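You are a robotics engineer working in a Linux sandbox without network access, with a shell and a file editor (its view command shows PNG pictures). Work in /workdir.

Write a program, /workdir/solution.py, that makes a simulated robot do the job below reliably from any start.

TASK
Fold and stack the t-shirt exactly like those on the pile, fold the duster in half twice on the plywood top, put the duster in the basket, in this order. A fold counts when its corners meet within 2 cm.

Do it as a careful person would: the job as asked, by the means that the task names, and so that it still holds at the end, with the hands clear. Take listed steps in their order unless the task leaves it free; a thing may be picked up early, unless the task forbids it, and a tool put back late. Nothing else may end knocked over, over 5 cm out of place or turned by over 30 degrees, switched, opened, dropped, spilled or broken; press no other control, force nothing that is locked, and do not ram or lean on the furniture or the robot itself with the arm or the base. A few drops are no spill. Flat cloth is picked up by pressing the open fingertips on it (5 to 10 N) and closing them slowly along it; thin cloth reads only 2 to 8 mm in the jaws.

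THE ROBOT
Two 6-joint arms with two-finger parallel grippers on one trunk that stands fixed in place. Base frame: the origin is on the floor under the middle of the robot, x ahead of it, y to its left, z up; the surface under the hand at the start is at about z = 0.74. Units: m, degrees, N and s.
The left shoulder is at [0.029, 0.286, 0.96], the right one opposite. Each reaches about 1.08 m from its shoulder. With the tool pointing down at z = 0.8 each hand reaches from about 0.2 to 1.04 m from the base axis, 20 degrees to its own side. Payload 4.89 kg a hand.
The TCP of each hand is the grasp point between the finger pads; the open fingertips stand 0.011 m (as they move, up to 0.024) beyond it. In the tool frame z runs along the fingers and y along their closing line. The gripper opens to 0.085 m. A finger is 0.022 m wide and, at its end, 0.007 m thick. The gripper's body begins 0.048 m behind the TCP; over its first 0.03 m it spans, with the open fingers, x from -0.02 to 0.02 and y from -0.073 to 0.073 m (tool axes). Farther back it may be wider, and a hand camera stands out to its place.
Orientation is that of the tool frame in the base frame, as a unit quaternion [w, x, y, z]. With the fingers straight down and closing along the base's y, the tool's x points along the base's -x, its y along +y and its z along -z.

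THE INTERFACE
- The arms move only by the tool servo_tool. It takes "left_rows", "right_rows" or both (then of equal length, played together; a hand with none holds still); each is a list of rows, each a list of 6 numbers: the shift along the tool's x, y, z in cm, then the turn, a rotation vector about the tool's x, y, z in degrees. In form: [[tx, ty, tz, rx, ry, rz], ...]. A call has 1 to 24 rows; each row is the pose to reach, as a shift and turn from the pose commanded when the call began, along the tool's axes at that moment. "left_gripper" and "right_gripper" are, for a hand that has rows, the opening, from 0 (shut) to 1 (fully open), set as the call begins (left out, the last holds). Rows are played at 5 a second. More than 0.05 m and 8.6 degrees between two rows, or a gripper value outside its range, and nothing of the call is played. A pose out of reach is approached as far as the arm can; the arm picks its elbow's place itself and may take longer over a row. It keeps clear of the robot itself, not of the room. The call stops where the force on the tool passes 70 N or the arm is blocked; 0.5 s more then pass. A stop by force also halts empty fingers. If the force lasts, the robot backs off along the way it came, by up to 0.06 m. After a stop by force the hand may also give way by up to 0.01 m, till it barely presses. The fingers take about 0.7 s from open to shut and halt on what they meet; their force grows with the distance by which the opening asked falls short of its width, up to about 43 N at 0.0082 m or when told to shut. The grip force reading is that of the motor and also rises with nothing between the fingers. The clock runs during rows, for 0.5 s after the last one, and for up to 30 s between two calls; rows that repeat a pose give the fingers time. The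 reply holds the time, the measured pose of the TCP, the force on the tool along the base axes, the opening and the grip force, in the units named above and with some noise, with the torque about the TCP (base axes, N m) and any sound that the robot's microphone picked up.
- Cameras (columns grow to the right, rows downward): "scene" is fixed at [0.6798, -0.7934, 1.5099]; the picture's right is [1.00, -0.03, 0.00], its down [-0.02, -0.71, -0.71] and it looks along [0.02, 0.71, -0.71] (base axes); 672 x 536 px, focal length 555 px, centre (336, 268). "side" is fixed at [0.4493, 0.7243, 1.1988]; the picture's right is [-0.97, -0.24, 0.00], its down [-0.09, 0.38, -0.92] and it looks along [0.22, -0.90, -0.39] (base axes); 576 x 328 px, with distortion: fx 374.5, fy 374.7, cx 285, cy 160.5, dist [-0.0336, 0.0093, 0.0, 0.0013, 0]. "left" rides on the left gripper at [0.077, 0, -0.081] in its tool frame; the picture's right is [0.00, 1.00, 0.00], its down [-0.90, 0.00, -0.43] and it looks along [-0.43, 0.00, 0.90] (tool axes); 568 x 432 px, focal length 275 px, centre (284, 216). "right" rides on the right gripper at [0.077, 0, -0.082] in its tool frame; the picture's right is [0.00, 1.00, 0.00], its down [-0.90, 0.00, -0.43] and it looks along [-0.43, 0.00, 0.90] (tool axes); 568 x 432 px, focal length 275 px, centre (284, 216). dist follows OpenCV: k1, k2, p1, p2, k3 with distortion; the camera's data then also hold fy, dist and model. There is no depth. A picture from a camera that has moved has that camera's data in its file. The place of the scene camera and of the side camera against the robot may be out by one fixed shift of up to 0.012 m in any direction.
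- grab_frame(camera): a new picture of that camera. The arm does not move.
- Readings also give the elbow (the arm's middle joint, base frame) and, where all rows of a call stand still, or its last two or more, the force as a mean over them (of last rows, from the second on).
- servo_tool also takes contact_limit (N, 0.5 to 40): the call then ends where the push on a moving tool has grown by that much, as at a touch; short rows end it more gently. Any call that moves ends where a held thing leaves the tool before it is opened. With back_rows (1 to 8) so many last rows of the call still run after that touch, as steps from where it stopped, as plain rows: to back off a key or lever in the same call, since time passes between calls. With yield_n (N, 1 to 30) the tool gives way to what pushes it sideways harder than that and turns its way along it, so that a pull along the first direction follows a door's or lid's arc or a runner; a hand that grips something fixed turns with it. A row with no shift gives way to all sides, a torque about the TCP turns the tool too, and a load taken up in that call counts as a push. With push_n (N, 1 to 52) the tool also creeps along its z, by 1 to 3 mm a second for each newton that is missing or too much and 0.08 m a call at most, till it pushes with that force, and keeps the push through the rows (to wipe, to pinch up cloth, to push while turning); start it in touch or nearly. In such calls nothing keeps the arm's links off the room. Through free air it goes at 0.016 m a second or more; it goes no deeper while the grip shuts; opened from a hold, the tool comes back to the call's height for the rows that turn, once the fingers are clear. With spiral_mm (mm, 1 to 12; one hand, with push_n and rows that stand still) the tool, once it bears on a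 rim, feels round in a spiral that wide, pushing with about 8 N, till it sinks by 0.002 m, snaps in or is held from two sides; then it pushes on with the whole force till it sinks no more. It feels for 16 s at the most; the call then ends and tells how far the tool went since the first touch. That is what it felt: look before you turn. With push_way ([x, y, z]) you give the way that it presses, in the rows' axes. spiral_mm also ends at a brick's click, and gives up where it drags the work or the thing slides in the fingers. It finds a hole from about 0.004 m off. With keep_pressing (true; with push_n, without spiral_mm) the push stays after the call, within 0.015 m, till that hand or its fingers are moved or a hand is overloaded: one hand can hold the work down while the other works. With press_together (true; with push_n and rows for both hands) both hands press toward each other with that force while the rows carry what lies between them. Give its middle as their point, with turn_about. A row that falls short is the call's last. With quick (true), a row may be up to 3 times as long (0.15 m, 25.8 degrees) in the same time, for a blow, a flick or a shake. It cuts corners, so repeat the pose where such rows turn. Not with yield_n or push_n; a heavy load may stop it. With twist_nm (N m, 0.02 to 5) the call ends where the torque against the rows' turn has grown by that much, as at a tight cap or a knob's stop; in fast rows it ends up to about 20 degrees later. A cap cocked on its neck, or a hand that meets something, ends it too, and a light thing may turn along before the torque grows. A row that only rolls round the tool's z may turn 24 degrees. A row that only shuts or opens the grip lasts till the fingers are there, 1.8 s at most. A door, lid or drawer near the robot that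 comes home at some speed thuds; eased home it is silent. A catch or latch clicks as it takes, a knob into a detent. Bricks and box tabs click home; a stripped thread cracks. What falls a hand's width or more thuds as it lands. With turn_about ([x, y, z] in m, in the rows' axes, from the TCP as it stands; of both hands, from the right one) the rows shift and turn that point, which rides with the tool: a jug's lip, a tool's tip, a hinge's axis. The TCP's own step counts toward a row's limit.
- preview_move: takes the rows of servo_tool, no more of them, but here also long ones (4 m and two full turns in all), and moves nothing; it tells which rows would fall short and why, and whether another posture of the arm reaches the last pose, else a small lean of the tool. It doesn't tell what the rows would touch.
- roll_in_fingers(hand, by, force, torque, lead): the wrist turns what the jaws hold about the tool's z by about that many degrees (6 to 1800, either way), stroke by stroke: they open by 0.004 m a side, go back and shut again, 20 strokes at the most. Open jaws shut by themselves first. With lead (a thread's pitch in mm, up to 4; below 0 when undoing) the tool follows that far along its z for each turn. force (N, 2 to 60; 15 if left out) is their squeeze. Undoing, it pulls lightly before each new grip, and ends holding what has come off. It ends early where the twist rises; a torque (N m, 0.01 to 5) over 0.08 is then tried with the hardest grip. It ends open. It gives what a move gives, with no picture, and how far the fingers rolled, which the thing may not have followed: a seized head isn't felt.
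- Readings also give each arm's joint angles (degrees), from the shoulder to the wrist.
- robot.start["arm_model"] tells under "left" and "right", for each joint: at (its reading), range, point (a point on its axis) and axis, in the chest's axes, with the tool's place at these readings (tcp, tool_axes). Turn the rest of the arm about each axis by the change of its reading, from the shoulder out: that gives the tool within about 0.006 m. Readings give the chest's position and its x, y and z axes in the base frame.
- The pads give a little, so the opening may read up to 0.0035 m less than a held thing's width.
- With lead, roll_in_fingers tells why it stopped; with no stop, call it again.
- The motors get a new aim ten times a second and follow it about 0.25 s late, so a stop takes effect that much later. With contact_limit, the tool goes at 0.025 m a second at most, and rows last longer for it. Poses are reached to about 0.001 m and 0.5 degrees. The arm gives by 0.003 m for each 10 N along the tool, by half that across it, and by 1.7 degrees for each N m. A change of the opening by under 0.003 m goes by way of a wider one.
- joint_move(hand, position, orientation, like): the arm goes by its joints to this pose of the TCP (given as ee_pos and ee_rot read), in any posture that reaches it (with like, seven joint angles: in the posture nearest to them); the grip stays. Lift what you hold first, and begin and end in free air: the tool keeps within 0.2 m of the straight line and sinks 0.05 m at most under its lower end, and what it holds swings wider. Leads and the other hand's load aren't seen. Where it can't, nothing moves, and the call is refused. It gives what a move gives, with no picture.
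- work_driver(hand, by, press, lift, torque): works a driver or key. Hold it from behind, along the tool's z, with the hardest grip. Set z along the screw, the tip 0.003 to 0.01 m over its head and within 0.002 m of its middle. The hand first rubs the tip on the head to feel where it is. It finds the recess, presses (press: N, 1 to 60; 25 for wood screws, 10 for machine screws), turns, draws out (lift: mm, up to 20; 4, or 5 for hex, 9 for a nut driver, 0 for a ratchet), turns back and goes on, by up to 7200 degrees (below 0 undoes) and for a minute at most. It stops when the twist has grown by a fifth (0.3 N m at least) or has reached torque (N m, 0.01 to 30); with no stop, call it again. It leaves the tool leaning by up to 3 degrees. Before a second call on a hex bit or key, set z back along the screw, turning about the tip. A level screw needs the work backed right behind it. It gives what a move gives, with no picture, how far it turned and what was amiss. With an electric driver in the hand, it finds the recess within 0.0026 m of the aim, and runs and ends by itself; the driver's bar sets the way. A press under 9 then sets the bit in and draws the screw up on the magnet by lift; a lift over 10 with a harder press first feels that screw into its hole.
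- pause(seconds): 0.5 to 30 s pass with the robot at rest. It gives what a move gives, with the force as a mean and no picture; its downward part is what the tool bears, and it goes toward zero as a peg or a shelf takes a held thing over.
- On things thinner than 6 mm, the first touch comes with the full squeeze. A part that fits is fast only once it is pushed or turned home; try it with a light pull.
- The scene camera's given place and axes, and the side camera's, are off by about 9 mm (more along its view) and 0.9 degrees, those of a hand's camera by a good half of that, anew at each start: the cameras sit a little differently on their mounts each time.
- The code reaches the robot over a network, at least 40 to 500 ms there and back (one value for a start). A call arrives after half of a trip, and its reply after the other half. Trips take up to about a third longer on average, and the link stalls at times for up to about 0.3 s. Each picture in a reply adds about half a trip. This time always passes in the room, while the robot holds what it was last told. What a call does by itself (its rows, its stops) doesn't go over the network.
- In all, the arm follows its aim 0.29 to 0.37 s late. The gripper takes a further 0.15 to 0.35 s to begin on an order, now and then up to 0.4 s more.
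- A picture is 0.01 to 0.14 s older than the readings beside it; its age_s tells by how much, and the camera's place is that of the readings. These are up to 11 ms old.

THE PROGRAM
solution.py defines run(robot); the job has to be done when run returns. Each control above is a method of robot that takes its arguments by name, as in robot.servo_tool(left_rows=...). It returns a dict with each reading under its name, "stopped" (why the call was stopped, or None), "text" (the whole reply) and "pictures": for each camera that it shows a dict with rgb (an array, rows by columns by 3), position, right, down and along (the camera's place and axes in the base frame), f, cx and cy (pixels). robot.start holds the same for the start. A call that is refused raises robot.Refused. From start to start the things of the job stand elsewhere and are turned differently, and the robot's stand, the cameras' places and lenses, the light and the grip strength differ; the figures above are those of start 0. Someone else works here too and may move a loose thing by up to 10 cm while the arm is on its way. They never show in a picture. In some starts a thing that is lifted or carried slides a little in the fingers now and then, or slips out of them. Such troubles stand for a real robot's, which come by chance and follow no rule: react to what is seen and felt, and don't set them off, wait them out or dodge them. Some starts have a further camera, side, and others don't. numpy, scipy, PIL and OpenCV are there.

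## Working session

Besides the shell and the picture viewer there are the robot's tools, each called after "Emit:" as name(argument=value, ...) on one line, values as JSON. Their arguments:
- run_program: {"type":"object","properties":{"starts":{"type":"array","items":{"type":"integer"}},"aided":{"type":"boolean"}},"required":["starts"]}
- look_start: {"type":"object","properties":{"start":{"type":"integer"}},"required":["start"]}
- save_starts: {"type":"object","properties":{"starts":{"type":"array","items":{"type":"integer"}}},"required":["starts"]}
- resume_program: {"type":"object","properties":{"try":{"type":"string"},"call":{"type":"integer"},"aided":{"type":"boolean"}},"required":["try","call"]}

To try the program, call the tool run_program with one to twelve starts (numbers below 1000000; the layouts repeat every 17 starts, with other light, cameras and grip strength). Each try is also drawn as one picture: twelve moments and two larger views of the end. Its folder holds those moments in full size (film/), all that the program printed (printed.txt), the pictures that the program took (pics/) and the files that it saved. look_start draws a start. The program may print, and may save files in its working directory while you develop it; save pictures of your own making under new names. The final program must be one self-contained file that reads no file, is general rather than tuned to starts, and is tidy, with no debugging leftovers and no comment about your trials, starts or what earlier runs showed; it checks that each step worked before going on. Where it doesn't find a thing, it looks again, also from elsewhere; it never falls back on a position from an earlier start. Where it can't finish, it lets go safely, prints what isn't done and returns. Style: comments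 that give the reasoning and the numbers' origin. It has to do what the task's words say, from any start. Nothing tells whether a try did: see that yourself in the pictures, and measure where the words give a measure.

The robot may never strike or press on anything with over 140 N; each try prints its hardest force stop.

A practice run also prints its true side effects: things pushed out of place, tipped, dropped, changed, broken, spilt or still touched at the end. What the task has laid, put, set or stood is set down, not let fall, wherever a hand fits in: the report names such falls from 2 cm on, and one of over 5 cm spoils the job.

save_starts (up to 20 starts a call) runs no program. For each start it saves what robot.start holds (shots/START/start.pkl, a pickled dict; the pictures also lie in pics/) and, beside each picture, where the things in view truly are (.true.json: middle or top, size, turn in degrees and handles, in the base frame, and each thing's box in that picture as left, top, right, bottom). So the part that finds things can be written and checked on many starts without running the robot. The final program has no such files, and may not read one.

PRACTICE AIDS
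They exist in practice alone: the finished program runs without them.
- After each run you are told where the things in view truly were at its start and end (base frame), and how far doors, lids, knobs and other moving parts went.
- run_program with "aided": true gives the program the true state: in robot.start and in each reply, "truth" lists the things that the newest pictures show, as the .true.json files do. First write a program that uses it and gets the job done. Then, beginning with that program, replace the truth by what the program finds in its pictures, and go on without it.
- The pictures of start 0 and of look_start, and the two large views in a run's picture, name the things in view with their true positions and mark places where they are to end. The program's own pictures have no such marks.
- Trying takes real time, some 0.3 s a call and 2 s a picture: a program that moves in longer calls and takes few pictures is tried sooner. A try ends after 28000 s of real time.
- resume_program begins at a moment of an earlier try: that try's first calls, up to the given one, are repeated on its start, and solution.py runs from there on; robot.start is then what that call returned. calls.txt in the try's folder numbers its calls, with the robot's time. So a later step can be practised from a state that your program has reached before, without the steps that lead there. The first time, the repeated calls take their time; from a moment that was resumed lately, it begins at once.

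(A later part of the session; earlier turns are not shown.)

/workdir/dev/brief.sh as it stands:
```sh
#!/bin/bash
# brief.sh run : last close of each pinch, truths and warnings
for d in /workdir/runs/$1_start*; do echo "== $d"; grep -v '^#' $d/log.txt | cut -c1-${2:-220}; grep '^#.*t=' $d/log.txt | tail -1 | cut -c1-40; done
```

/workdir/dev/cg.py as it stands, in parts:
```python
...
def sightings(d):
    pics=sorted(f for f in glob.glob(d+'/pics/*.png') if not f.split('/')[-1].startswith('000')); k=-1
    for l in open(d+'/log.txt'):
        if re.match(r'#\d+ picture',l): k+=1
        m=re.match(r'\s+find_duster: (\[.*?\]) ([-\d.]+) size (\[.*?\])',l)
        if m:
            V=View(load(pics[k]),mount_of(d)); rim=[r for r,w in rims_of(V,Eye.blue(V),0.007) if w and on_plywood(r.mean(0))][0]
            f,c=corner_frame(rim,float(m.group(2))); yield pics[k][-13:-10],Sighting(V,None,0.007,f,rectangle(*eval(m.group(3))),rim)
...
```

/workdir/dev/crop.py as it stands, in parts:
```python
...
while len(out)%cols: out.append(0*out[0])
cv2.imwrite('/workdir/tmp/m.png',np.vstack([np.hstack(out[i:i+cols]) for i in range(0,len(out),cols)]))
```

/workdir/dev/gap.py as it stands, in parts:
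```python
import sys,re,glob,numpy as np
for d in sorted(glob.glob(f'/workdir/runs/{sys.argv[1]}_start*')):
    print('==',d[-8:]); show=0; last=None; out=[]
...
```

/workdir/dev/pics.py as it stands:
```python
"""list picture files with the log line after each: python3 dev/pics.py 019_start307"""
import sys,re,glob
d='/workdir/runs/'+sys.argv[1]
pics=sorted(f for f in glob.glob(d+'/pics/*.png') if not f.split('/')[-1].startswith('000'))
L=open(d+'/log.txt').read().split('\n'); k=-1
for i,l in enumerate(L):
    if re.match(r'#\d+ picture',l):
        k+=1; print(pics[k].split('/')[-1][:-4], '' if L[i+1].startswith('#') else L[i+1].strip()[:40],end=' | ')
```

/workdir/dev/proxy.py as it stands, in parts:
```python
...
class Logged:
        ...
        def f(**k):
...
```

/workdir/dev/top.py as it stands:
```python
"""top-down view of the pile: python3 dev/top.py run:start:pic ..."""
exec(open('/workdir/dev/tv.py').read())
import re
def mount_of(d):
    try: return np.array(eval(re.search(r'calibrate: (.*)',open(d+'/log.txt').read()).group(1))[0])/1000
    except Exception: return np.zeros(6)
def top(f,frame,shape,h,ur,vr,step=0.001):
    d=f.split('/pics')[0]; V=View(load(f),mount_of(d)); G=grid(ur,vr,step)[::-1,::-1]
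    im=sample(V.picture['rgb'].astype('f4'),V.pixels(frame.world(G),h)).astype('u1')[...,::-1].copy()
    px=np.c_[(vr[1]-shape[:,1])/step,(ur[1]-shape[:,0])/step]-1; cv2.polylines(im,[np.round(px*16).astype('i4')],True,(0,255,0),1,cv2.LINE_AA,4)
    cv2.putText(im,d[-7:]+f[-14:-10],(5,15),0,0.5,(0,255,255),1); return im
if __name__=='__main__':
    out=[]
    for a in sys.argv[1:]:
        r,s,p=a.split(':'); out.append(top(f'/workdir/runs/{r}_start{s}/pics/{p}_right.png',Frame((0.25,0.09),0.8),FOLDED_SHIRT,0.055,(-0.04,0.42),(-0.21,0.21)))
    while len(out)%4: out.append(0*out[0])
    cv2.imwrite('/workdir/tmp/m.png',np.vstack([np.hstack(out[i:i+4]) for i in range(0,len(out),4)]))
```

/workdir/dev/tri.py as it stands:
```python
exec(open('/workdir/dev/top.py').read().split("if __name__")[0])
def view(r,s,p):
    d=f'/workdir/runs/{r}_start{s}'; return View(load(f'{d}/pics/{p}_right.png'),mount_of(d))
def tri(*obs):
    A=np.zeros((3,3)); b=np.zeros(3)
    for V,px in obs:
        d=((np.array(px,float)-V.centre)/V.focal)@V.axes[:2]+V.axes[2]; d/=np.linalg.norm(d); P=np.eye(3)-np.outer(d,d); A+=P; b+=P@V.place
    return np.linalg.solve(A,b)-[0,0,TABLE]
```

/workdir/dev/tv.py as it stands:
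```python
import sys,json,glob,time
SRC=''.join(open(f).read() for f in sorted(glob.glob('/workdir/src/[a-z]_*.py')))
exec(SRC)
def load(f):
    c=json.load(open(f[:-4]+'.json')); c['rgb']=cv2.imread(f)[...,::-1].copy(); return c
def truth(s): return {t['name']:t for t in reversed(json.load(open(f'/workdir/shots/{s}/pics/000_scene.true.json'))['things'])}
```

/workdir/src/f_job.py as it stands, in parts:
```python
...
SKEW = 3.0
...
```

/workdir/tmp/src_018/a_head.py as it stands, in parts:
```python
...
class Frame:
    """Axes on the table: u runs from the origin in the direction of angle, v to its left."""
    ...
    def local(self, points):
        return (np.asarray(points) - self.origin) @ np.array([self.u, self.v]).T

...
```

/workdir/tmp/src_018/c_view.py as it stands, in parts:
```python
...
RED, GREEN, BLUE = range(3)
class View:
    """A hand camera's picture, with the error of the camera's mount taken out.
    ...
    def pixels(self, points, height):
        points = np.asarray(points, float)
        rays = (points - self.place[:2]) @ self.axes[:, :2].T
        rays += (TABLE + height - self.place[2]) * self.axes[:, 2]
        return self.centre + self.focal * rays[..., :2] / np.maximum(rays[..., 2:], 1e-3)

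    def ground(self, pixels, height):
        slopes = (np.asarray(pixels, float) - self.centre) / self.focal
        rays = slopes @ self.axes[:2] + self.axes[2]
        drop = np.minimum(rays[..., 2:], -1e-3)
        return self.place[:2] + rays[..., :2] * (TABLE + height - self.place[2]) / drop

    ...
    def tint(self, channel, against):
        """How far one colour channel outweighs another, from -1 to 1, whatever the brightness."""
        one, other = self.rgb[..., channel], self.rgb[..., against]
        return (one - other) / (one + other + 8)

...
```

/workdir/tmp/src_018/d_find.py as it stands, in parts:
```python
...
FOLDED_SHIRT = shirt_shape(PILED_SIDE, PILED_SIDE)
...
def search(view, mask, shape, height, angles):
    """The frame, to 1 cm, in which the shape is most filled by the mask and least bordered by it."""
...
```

```bash
cd /workdir && dev/brief.sh 020 150 | grep -v "has_moved: False\|calibrate\|PRINT Done" | sed -E 's/size \[[^]]*\] //' ; python3 dev/cg.py 020
```

```text
== /workdir/runs/020_start324
skew 2.0
   find: [0.251, 0.092] 0.2 worst [0.002, 0.004, 0.009]
   find: [0.596, -0.44] -90.7 worst [0.001, 0.002, 0.005]
   pinch: [0.0037, 0.004]
   find: [0.458, -0.411] -92.8 worst [0.001, 0.004, 0.006]
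   pinch: [0.0042, 0.0041]
   find: [0.464, -0.414] -93.7 worst [0.002, 0.004, 0.007]
   find: [0.251, 0.092] 0.1 worst [0.002, 0.033, 0.039]
   find: [0.464, -0.413] -93.7 worst [0.002, 0.004, 0.007]
   pinch: [0.0065, 0.0076]
   find: [0.469, -0.299] -95.0 worst [0.002, 0.004, 0.008]
   pinch: [0.0081, 0.0082]
   find: [0.25, 0.101] -2.2 worst [0.003, 0.01, 0.018]
   find_duster: [0.806, 0.099] -6.0 worst [0.003, 0.008, 0.009] gap 0.017
   pinch: [0.0027, 0.003]
   find_duster: [0.587, -0.318] 59.0 worst [0.002, 0.004, 0.006] gap 0.003
   pinch: [0.0067, 0.0069]
   find_duster: [0.569, -0.287] -27.2 worst [0.002, 0.004, 0.011] gap 0.019
   pinch: [0.0061, 0.0044]
   find_duster: [0.57, -0.287] -30.0 worst [0.001, 0.003, 0.006] gap 0.016
   find: [0.805, 0.096] -5.1 worst [0.003, 0.007, 0.035]
   pinch: [0.0099, 0.0044]
   pinch: [0.0101, 0.0044]
   pinch: [0.0094, 0.0044]
   has_gone: False
   find_duster: [0.798, 0.1] -0.4 worst [0.006, 0.015, 0.02] gap 0.040
   pinch: [0.0061, 0.0043]
   find_duster: [0.803, 0.1] -2.6 worst [0.013, 0.026, 0.039] gap 0.061
   PRINT put the duster in the basket: it doesn't lie as it should
   find_duster: None
   PRINT Stopped: couldn't put the duster in the basket. Not done: put the duster in the basket
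#189 [2918s t=476.0] put_back/let_go/go 
== /workdir/runs/020_start326
skew 3.0
   find: [0.25, 0.092] 0.4 worst [0.002, 0.004, 0.009]
   find: [0.595, -0.44] -92.2 worst [0.001, 0.002, 0.006]
   pinch: [0.0037, 0.0036]
   find: [0.463, -0.418] -91.3 worst [0.002, 0.005, 0.008]
   pinch: [0.0039, 0.0039]
   find: [0.469, -0.417] -91.6 worst [0.002, 0.005, 0.014]
   find: [0.25, 0.092] 0.4 worst [0.002, 0.036, 0.04]
   find: [0.469, -0.417] -91.6 worst [0.002, 0.004, 0.015]
   pinch: [0.004, 0.0078]
   find: [0.477, -0.296] -91.2 worst [0.001, 0.004, 0.01]
   pinch: [0.0065, 0.0071]
   find: [0.253, 0.101] -2.0 worst [0.002, 0.011, 0.021]
   find_duster: [0.795, 0.103] -2.5 worst [0.003, 0.007, 0.009] gap 0.017
   pinch: [0.0027, 0.0028]
   find_duster: [0.586, -0.319] 58.9 worst [0.003, 0.004, 0.006] gap 0.003
   pinch: [0.0072, 0.0028]
   find_duster: [0.574, -0.287] -26.5 worst [0.003, 0.007, 0.009] gap 0.016
   find: [0.795, 0.1] -1.9 worst [0.002, 0.008, 0.04]
   pinch: [0.0061, 0.0059]
   has_gone: False
   find_duster: [0.794, 0.097] -2.8 worst [0.002, 0.004, 0.006] gap 0.015
#141 [2470s t=344.6] away/peek/go | r [0
== /workdir/runs/020_start327
skew 3.5
   find: [0.249, 0.09] 0.8 worst [0.002, 0.018, 0.04]
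   find: [0.599, -0.44] -100.8 worst [0.001, 0.002, 0.005]
   pinch: [0.0037, 0.0042]
   find: [0.458, -0.424] -91.6 worst [0.002, 0.005, 0.007]
   pinch: [0.0043, 0.0039]
   find: [0.457, -0.423] -91.4 worst [0.002, 0.01, 0.012]
   find: [0.249, 0.09] 0.9 worst [0.002, 0.004, 0.04]
   find: [0.457, -0.423] -91.4 worst [0.002, 0.01, 0.012]
   pinch: [0.005, 0.0064]
   find: [0.464, -0.306] -90.7 worst [0.003, 0.006, 0.009]
   pinch: [0.0081, 0.0077]
   find: [0.249, 0.097] -1.4 worst [0.003, 0.014, 0.023]
   find_duster: [0.822, 0.063] 2.2 worst [0.003, 0.007, 0.009] gap 0.016
   pinch: [0.0028, 0.0028]
   find_duster: [0.587, -0.319] 59.6 worst [0.002, 0.004, 0.005] gap 0.006
   pinch: [0.0066, 0.0042]
   find_duster: [0.571, -0.288] -30.5 worst [0.003, 0.006, 0.009] gap 0.014
   find: [0.82, 0.067] 3.6 worst [0.006, 0.021, 0.04]
   pinch: [0.0056, 0.0043]
   has_gone: False
   find_duster: [0.824, 0.068] 3.1 worst [0.003, 0.007, 0.009] gap 0.015
#143 [2663s t=329.3] away/peek/go | r [0
== /workdir/runs/020_start333
skew 2.5
   find: [0.248, 0.09] 0.7 worst [0.002, 0.004, 0.01]
   find: [0.592, -0.479] 85.7 worst [0.001, 0.002, 0.006]
   pinch: [0.0031, 0.0037]
   find: [0.459, -0.425] 86.1 worst [0.002, 0.006, 0.01]
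   pinch: [0.0044, 0.0026]
   find: [0.46, -0.426] 85.2 worst [0.004, 0.007, 0.013]
   find: [0.249, 0.09] 0.7 worst [0.002, 0.022, 0.04]
   find: [0.461, -0.426] 85.2 worst [0.004, 0.006, 0.012]
   pinch: [0.0077, 0.0076]
   find: [0.249, 0.102] -3.0 worst [0.004, 0.017, 0.026]
   find_duster: [0.829, 0.07] 4.9 worst [0.002, 0.007, 0.009] gap 0.015
   pinch: [0.0035, 0.0031]
   find_duster: [0.586, -0.319] 58.9 worst [0.002, 0.004, 0.006] gap 0.005
   pinch: [0.005, 0.0055]
   find_duster: [0.571, -0.287] -29.6 worst [0.002, 0.005, 0.007] gap 0.013
   find: [0.827, 0.071] 5.6 worst [0.004, 0.019, 0.04]
   pinch: [0.0047, 0.0039]
   has_gone: False
   find_duster: [0.827, 0.069] 4.1 worst [0.002, 0.005, 0.009] gap 0.017
#129 [2058s t=301.0] away/peek/go | r [0Traceback (most recent call last):
  File "/workdir/dev/cg.py", line 20, in <module>
    out.append(f"{p}{'S' if width>.2 else 'P'} u{np.round(2000*(C[:,0]-crease-length)).astype(int).tolist()} v{1000*(np.ptp(C[:,1])-width):.0f} m{1000*S.misfit:.0f}")
                                                                                                                                                       ^^^^^^^^
AttributeError: 'Sighting' object has no attribute 'misfit'
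```

```bash
cd /workdir && sed -i 's/ m{1000\*S.misfit:.0f}/ g{1000*S.corner_gap():.0f}/' dev/cg.py && python3 dev/cg.py 020; cat > dev/pk.py <<'E'
"""packet pictures (finds and the close-up after each) of a run, cropped on the duster: python3 dev/pk.py NNN"""
import sys,re,glob,cv2,numpy as np
rows=[]; S=int(sys.argv[2]) if len(sys.argv)>2 else 280
for d in sorted(glob.glob(f'/workdir/runs/{sys.argv[1]}_start*')):
    pics=sorted(f for f in glob.glob(d+'/pics/*.png') if not f.split('/')[-1].startswith('000'))
    L=open(d+'/log.txt').read().split('\n'); k=-1; row=[]; on=False
    for i,l in enumerate(L):
        if not re.match(r'#\d+ picture',l): continue
        k+=1; packet=bool(re.search(r'find_duster.*size \[0\.1[34]',L[i+1])); on|=packet
        if packet or (on and 'peek' in L[i-1]):
            im=cv2.imread(pics[k]); m=((im[...,0].astype(int)-im[...,2])>45).astype('u1'); m=cv2.morphologyEx(m,cv2.MORPH_OPEN,np.ones((5,5)))
            if not m.any(): continue
            n,lab,st,_=cv2.connectedComponentsWithStats(m); x,y,w,h,_=st[1+st[1:,4].argmax()]; s=int(max(w,h)*0.58); cx,cy=x+w//2,y+h//2
            im=cv2.copyMakeBorder(im,s,s,s,s,0)[cy:cy+2*s,cx:cx+2*s]; im=cv2.resize(im,(S,S),interpolation=cv2.INTER_CUBIC)
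            cv2.putText(im,d[-3:]+' '+pics[k].split('/')[-1][:3],(3,12),0,0.45,(0,255,255),1); row.append(im)
    rows.append(row[:6])
n=max(map(len,rows)); cv2.imwrite('/workdir/tmp/m.png',np.vstack([np.hstack(r+[np.zeros((S,S,3),'u1')]*(n-len(r))) for r in rows]))
E
python3 dev/pk.py 020
```

```text
020_start324 134S u[-8, -5] v-1 g4 | 150P u[11, -2] v-1 g19 | 166P u[6, -8] v8 g16 | 201P u[-21, -16] v38 g40 | 215P u[-52, -8] v43 g61
020_start326 131S u[-7, -5] v-1 g4 | 148P u[6, -1] v-5 g15 | 170P u[5, -6] v-4 g14
020_start327 131S u[-8, -4] v-3 g6 | 147P u[5, 3] v-1 g13 | 169P u[6, 4] v1 g14
020_start333 116S u[-9, -3] v-3 g6 | 133P u[6, 2] v0 g14 | 155P u[2, -11] v15 g18
```

View /workdir/tmp/m.png

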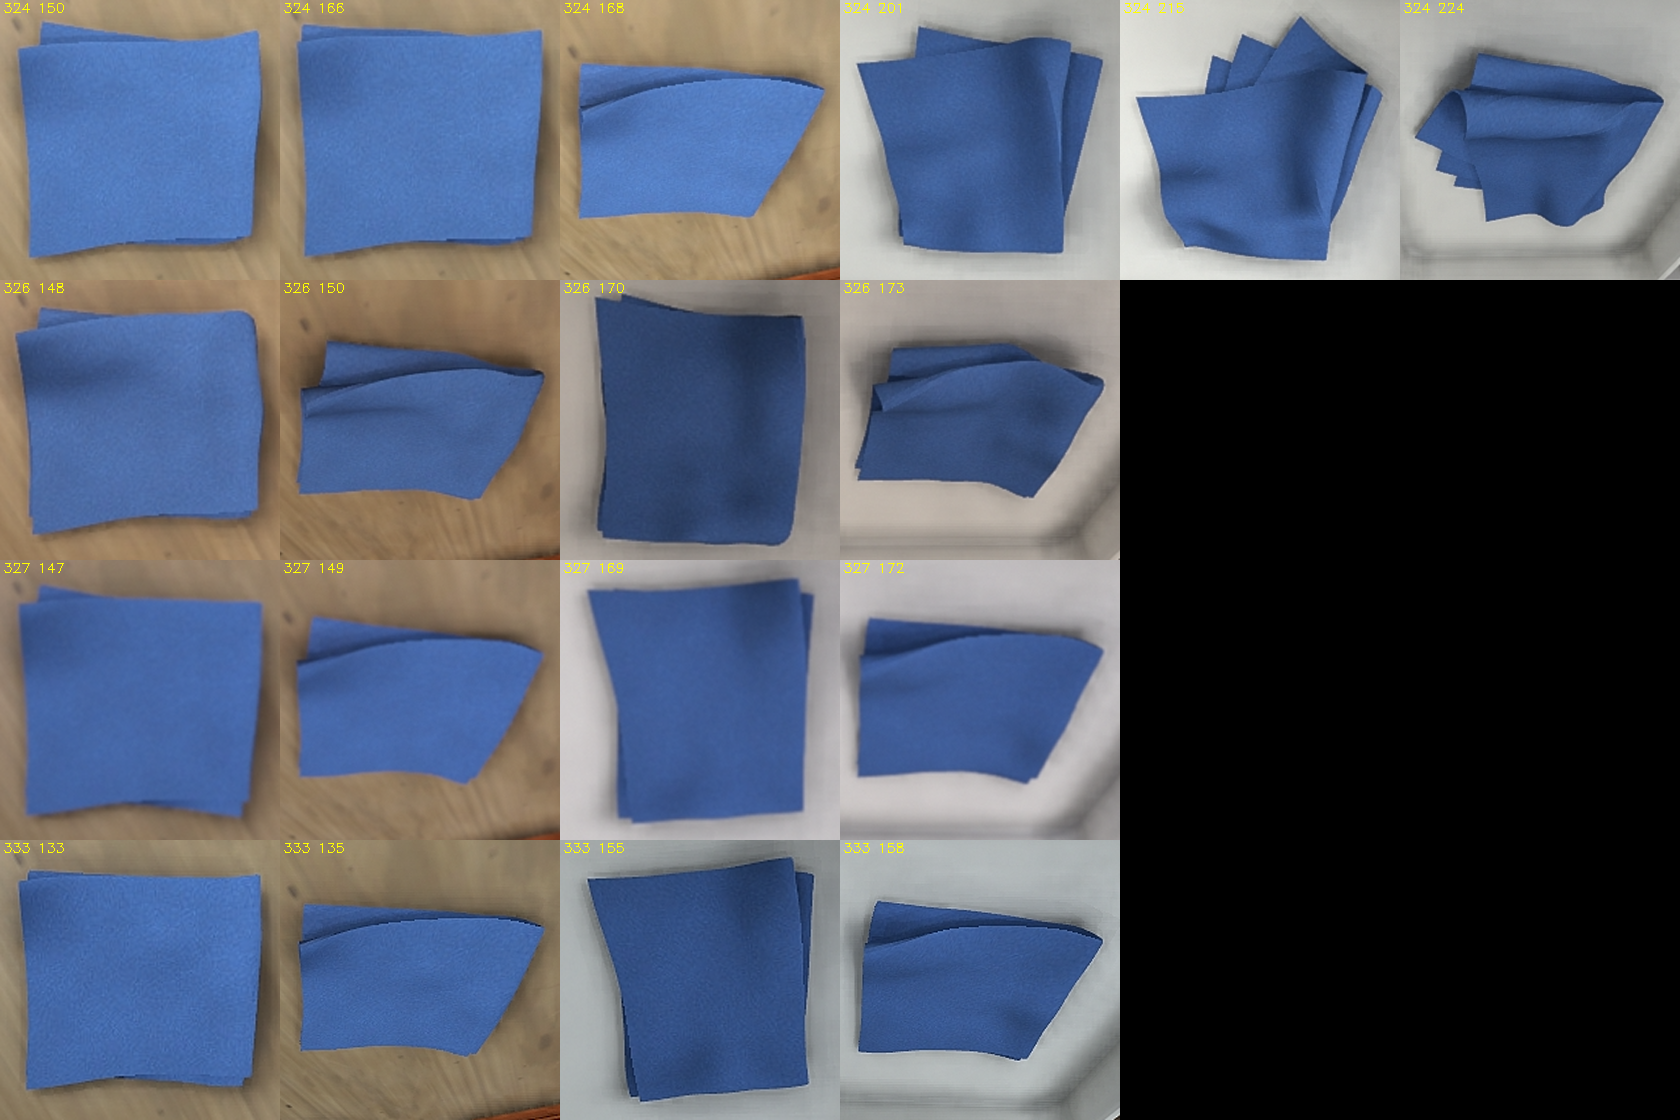

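```bash
cd /workdir && cat > dev/tips.py <<'E'
"""triangulated silhouette corners at the packet's free end, from each find and the close-up after it"""
exec(open('/workdir/dev/tri.py').read())
def corners(V):
    t=cv2.resize(View.tint(V,BLUE,RED),None,fx=4,fy=4,interpolation=cv2.INTER_CUBIC); m=(t>0.18).astype('u1')
    c=max(cv2.findContours(m,cv2.RETR_EXTERNAL,cv2.CHAIN_APPROX_NONE)[0],key=cv2.contourArea)[:,0].astype(float); k=14
    a,b=c-np.roll(c,k,0),np.roll(c,-k,0)-c; ang=-np.degrees(np.arctan2(a[:,0]*b[:,1]-a[:,1]*b[:,0],(a*b).sum(1)))
    return [(c[i]+0.5)/4-0.5 for i in range(len(c)) if ang[i]>35 and ang[i]==np.take(ang,range(i-10,i+11),mode='wrap').max() and ang[i]>ang[i-1]]
for r in sys.argv[1:]:
  for d in sorted(glob.glob(f'/workdir/runs/{r}_start*')):
    pics=sorted(f for f in glob.glob(d+'/pics/*.png') if not f.split('/')[-1].startswith('000')); L=open(d+'/log.txt').read().split('\n'); k=-1; last=None
    for i,l in enumerate(L):
        if not re.match(r'#\d+ picture',l): continue
        k+=1; m=re.search(r'find_duster: (\[.*?\]) ([-\d.]+) size \[0\.1[34]',L[i+1])
        if m: last=(k,Frame(eval(m.group(1)),float(m.group(2))))
        elif last and 'peek' in L[i-1] and last[0]==k-1:
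            A,B=(View(load(pics[j]),mount_of(d)) for j in(k-1,k)); F=last[1]; out=[]
            for a in corners(A):
                best=None
                for b in corners(B):
                    P=tri((A,a),(B,b)); e=np.linalg.norm(A.pixels(P[:2],P[2])-a)+np.linalg.norm(B.pixels(P[:2],P[2])-b)
                    if e<2.5 and -0.003<P[2]<0.04 and (not best or e<best[0]): best=(e,P)
                q=F.local(best[1][:2] if best else A.ground(a,0.006))
                if q[0]>0.03: out.append((q[1],f"({1e3*q[0]:.0f},{1e3*q[1]:.0f},{'%.0f'%(1e3*best[1][2]) if best else '?'})"))
            print(d[-3:],pics[k-1][-13:-10],'basket' if F.origin[0]>.7 else 'table ',*[s for _,s in sorted(out)])
E
python3 dev/tips.py 019 020; for s in 324 333; do python3 dev/pics.py 020_start$s | grep -o "0[6-9][0-9]_[a-z]* [a-z_]*\|1[01][0-9]_[a-z]* [a-z_]*" | tr '\n' ','; echo; done; for s in 326 327; do ls runs/020_start$s/pics | grep "^\(0[89]\|10\).*png" | tr '\n' ' '; echo; done
```

```text
308 121 table  (65,-66,6) (71,-50,23) (74,67,5) (74,68,4)
313 122 table  (65,-68,3) (71,-51,22) (71,68,5)
324 166 table  (66,-66,2) (70,-56,?) (73,68,7)
326 148 table  (52,-71,5) (65,-55,23) (71,59,6) (71,60,5)
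326 170 basket (67,-59,?) (72,43,21) (73,60,6) (72,61,6)
327 147 table  (57,-72,1) (66,-58,19) (71,62,6) (71,63,5)
327 169 basket (61,-71,6) (67,-59,23) (71,63,8)
333 133 table  (64,-67,2) (67,-58,21) (71,63,6)
333 155 basket (66,-69,6) (76,-55,?) (73,71,7)
063_right has_moved,076_right ,078_right find,082_right has_moved,091_scene ,092_side ,094_scene ,095_side ,097_scene ,098_side ,104_right find,106_right ,111_left ,116_right find_duster,
062_right has_moved,071_scene ,072_side ,074_scene ,075_side ,077_scene ,078_side ,085_right find,088_right ,093_left ,098_right find_duster,102_right has_moved,116_right find_duster,119_right has_moved,
088_scene.png 089_side.png 091_scene.png 092_side.png 094_scene.png 095_side.png 101_right.png 103_right.png 108_left.png 
081_right.png 089_scene.png 090_side.png 092_scene.png 093_side.png 095_scene.png 096_side.png 102_right.png 104_right.png 109_left.png 
```

```bash
cd /workdir
cat > dev/stk.py <<'E'
"""per start: top view of the stack and both side close-ups: python3 dev/stk.py NNN"""
exec(open('/workdir/dev/top.py').read().split("if __name__")[0])
rows=[]
for d in sorted(glob.glob(f'/workdir/runs/{sys.argv[1]}_start*')):
    pics=sorted(f for f in glob.glob(d+'/pics/*.png') if not f.split('/')[-1].startswith('000')); L=open(d+'/log.txt').read().split('\n'); k=-1; row=[]
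    for i,l in enumerate(L):
        if not re.match(r'#\d+ picture',l): continue
        k+=1
        if 'Done: fold and stack' in L[min(i+2,len(L)-1)]: row=[cv2.resize(top(pics[k],Frame((0.25,0.09),0.8),FOLDED_SHIRT,0.055,(-0.03,0.39),(-0.21,0.21)),(300,300),interpolation=cv2.INTER_AREA)]
        elif row and len(row)<3 and 'peek' in L[i-1]:
            im=cv2.imread(pics[k]); im=(im[95:245,218:568] if len(row)==1 else im[95:245,0:350])[::-1,::-1]; row.append(cv2.resize(im,None,fx=2,fy=2,interpolation=cv2.INTER_CUBIC))
    if row: rows.append(np.hstack(row))
W=max(r.shape[1] for r in rows); cv2.imwrite('/workdir/tmp/m.png',np.vstack([np.pad(r,((0,0),(0,W-r.shape[1]),(0,0))) for r in rows]))
E
python3 dev/stk.py 020
```

```text
(no output)
```

View /workdir/tmp/m.png

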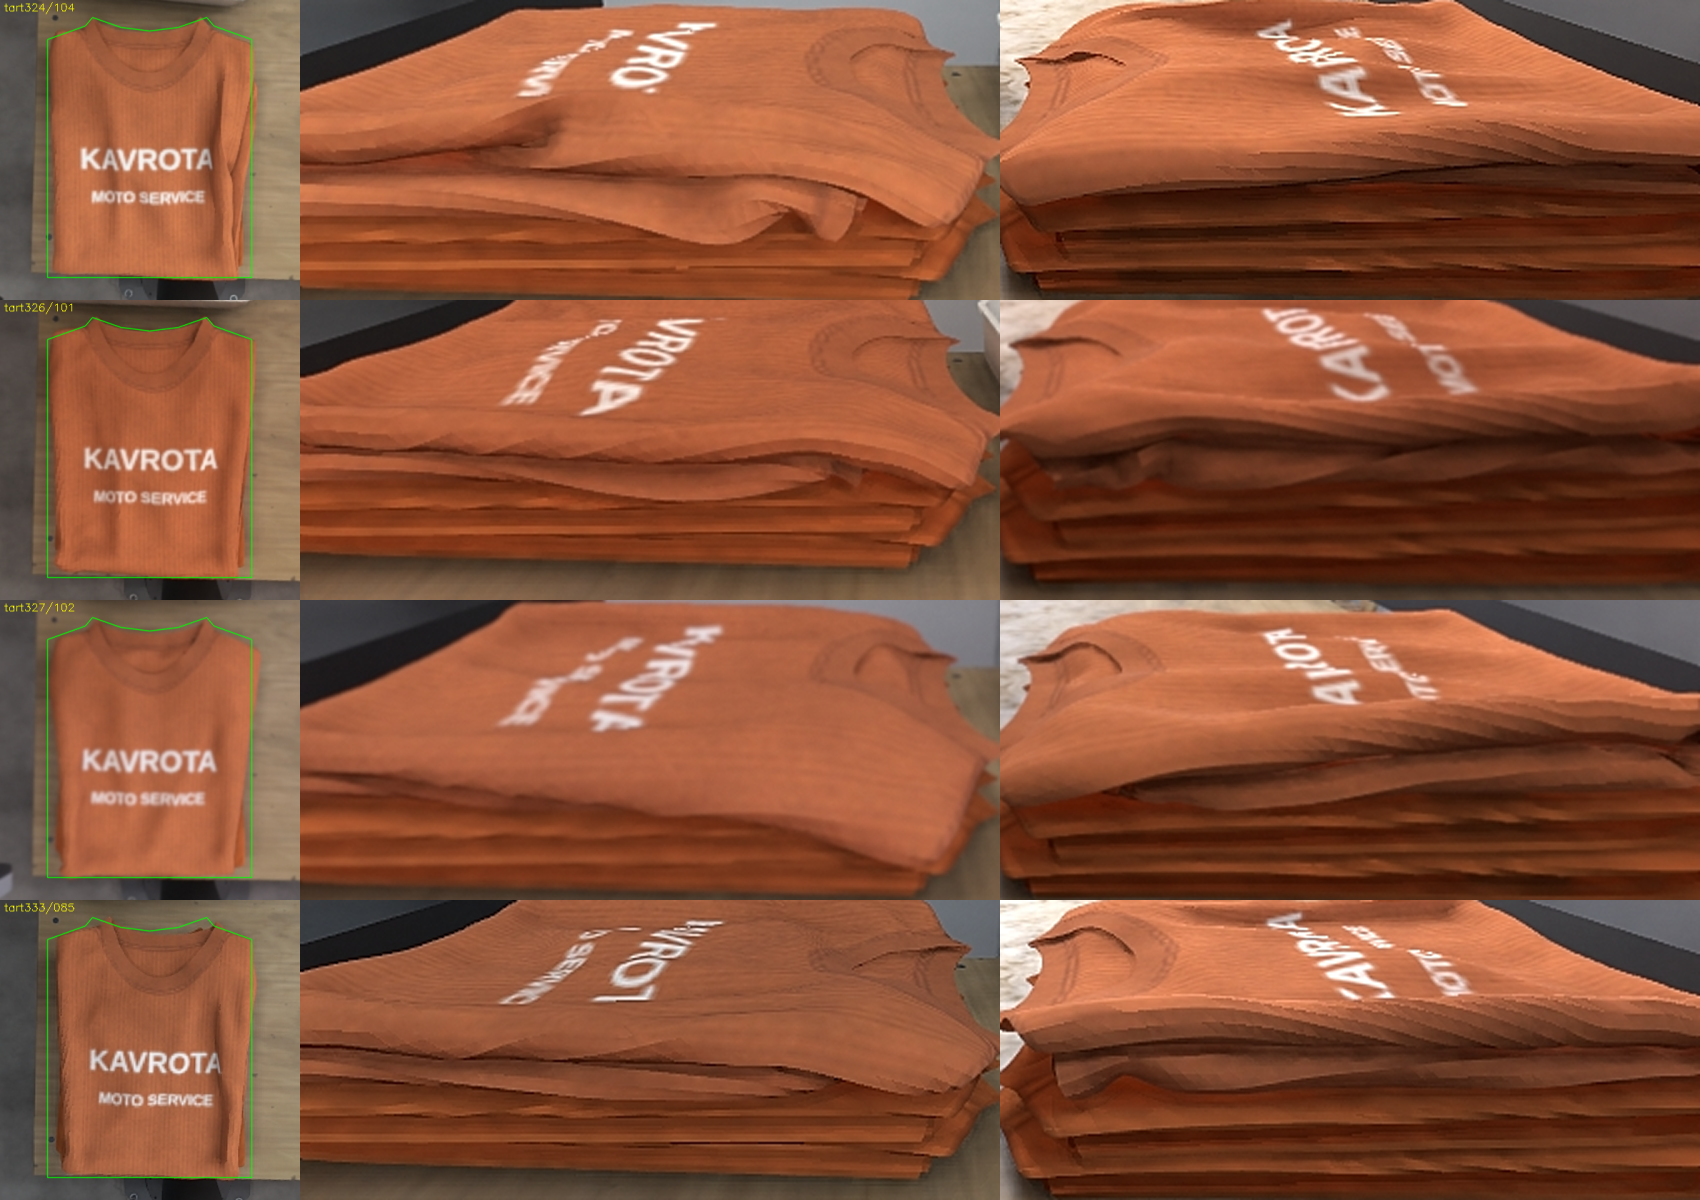

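```bash
cd /workdir && python3 dev/crop.py 4 1.9 020:324:095_side:140:0:370:260 020:324:098_side:140:0:370:260 020:333:075_side:140:0:370:260 020:333:078_side:140:0:370:260 020:324:094_scene:190:20:420:280 020:324:097_scene:190:20:420:280 020:326:091_scene:190:20:420:280 020:326:094_scene:190:20:420:280
```

```text
(no output)
```

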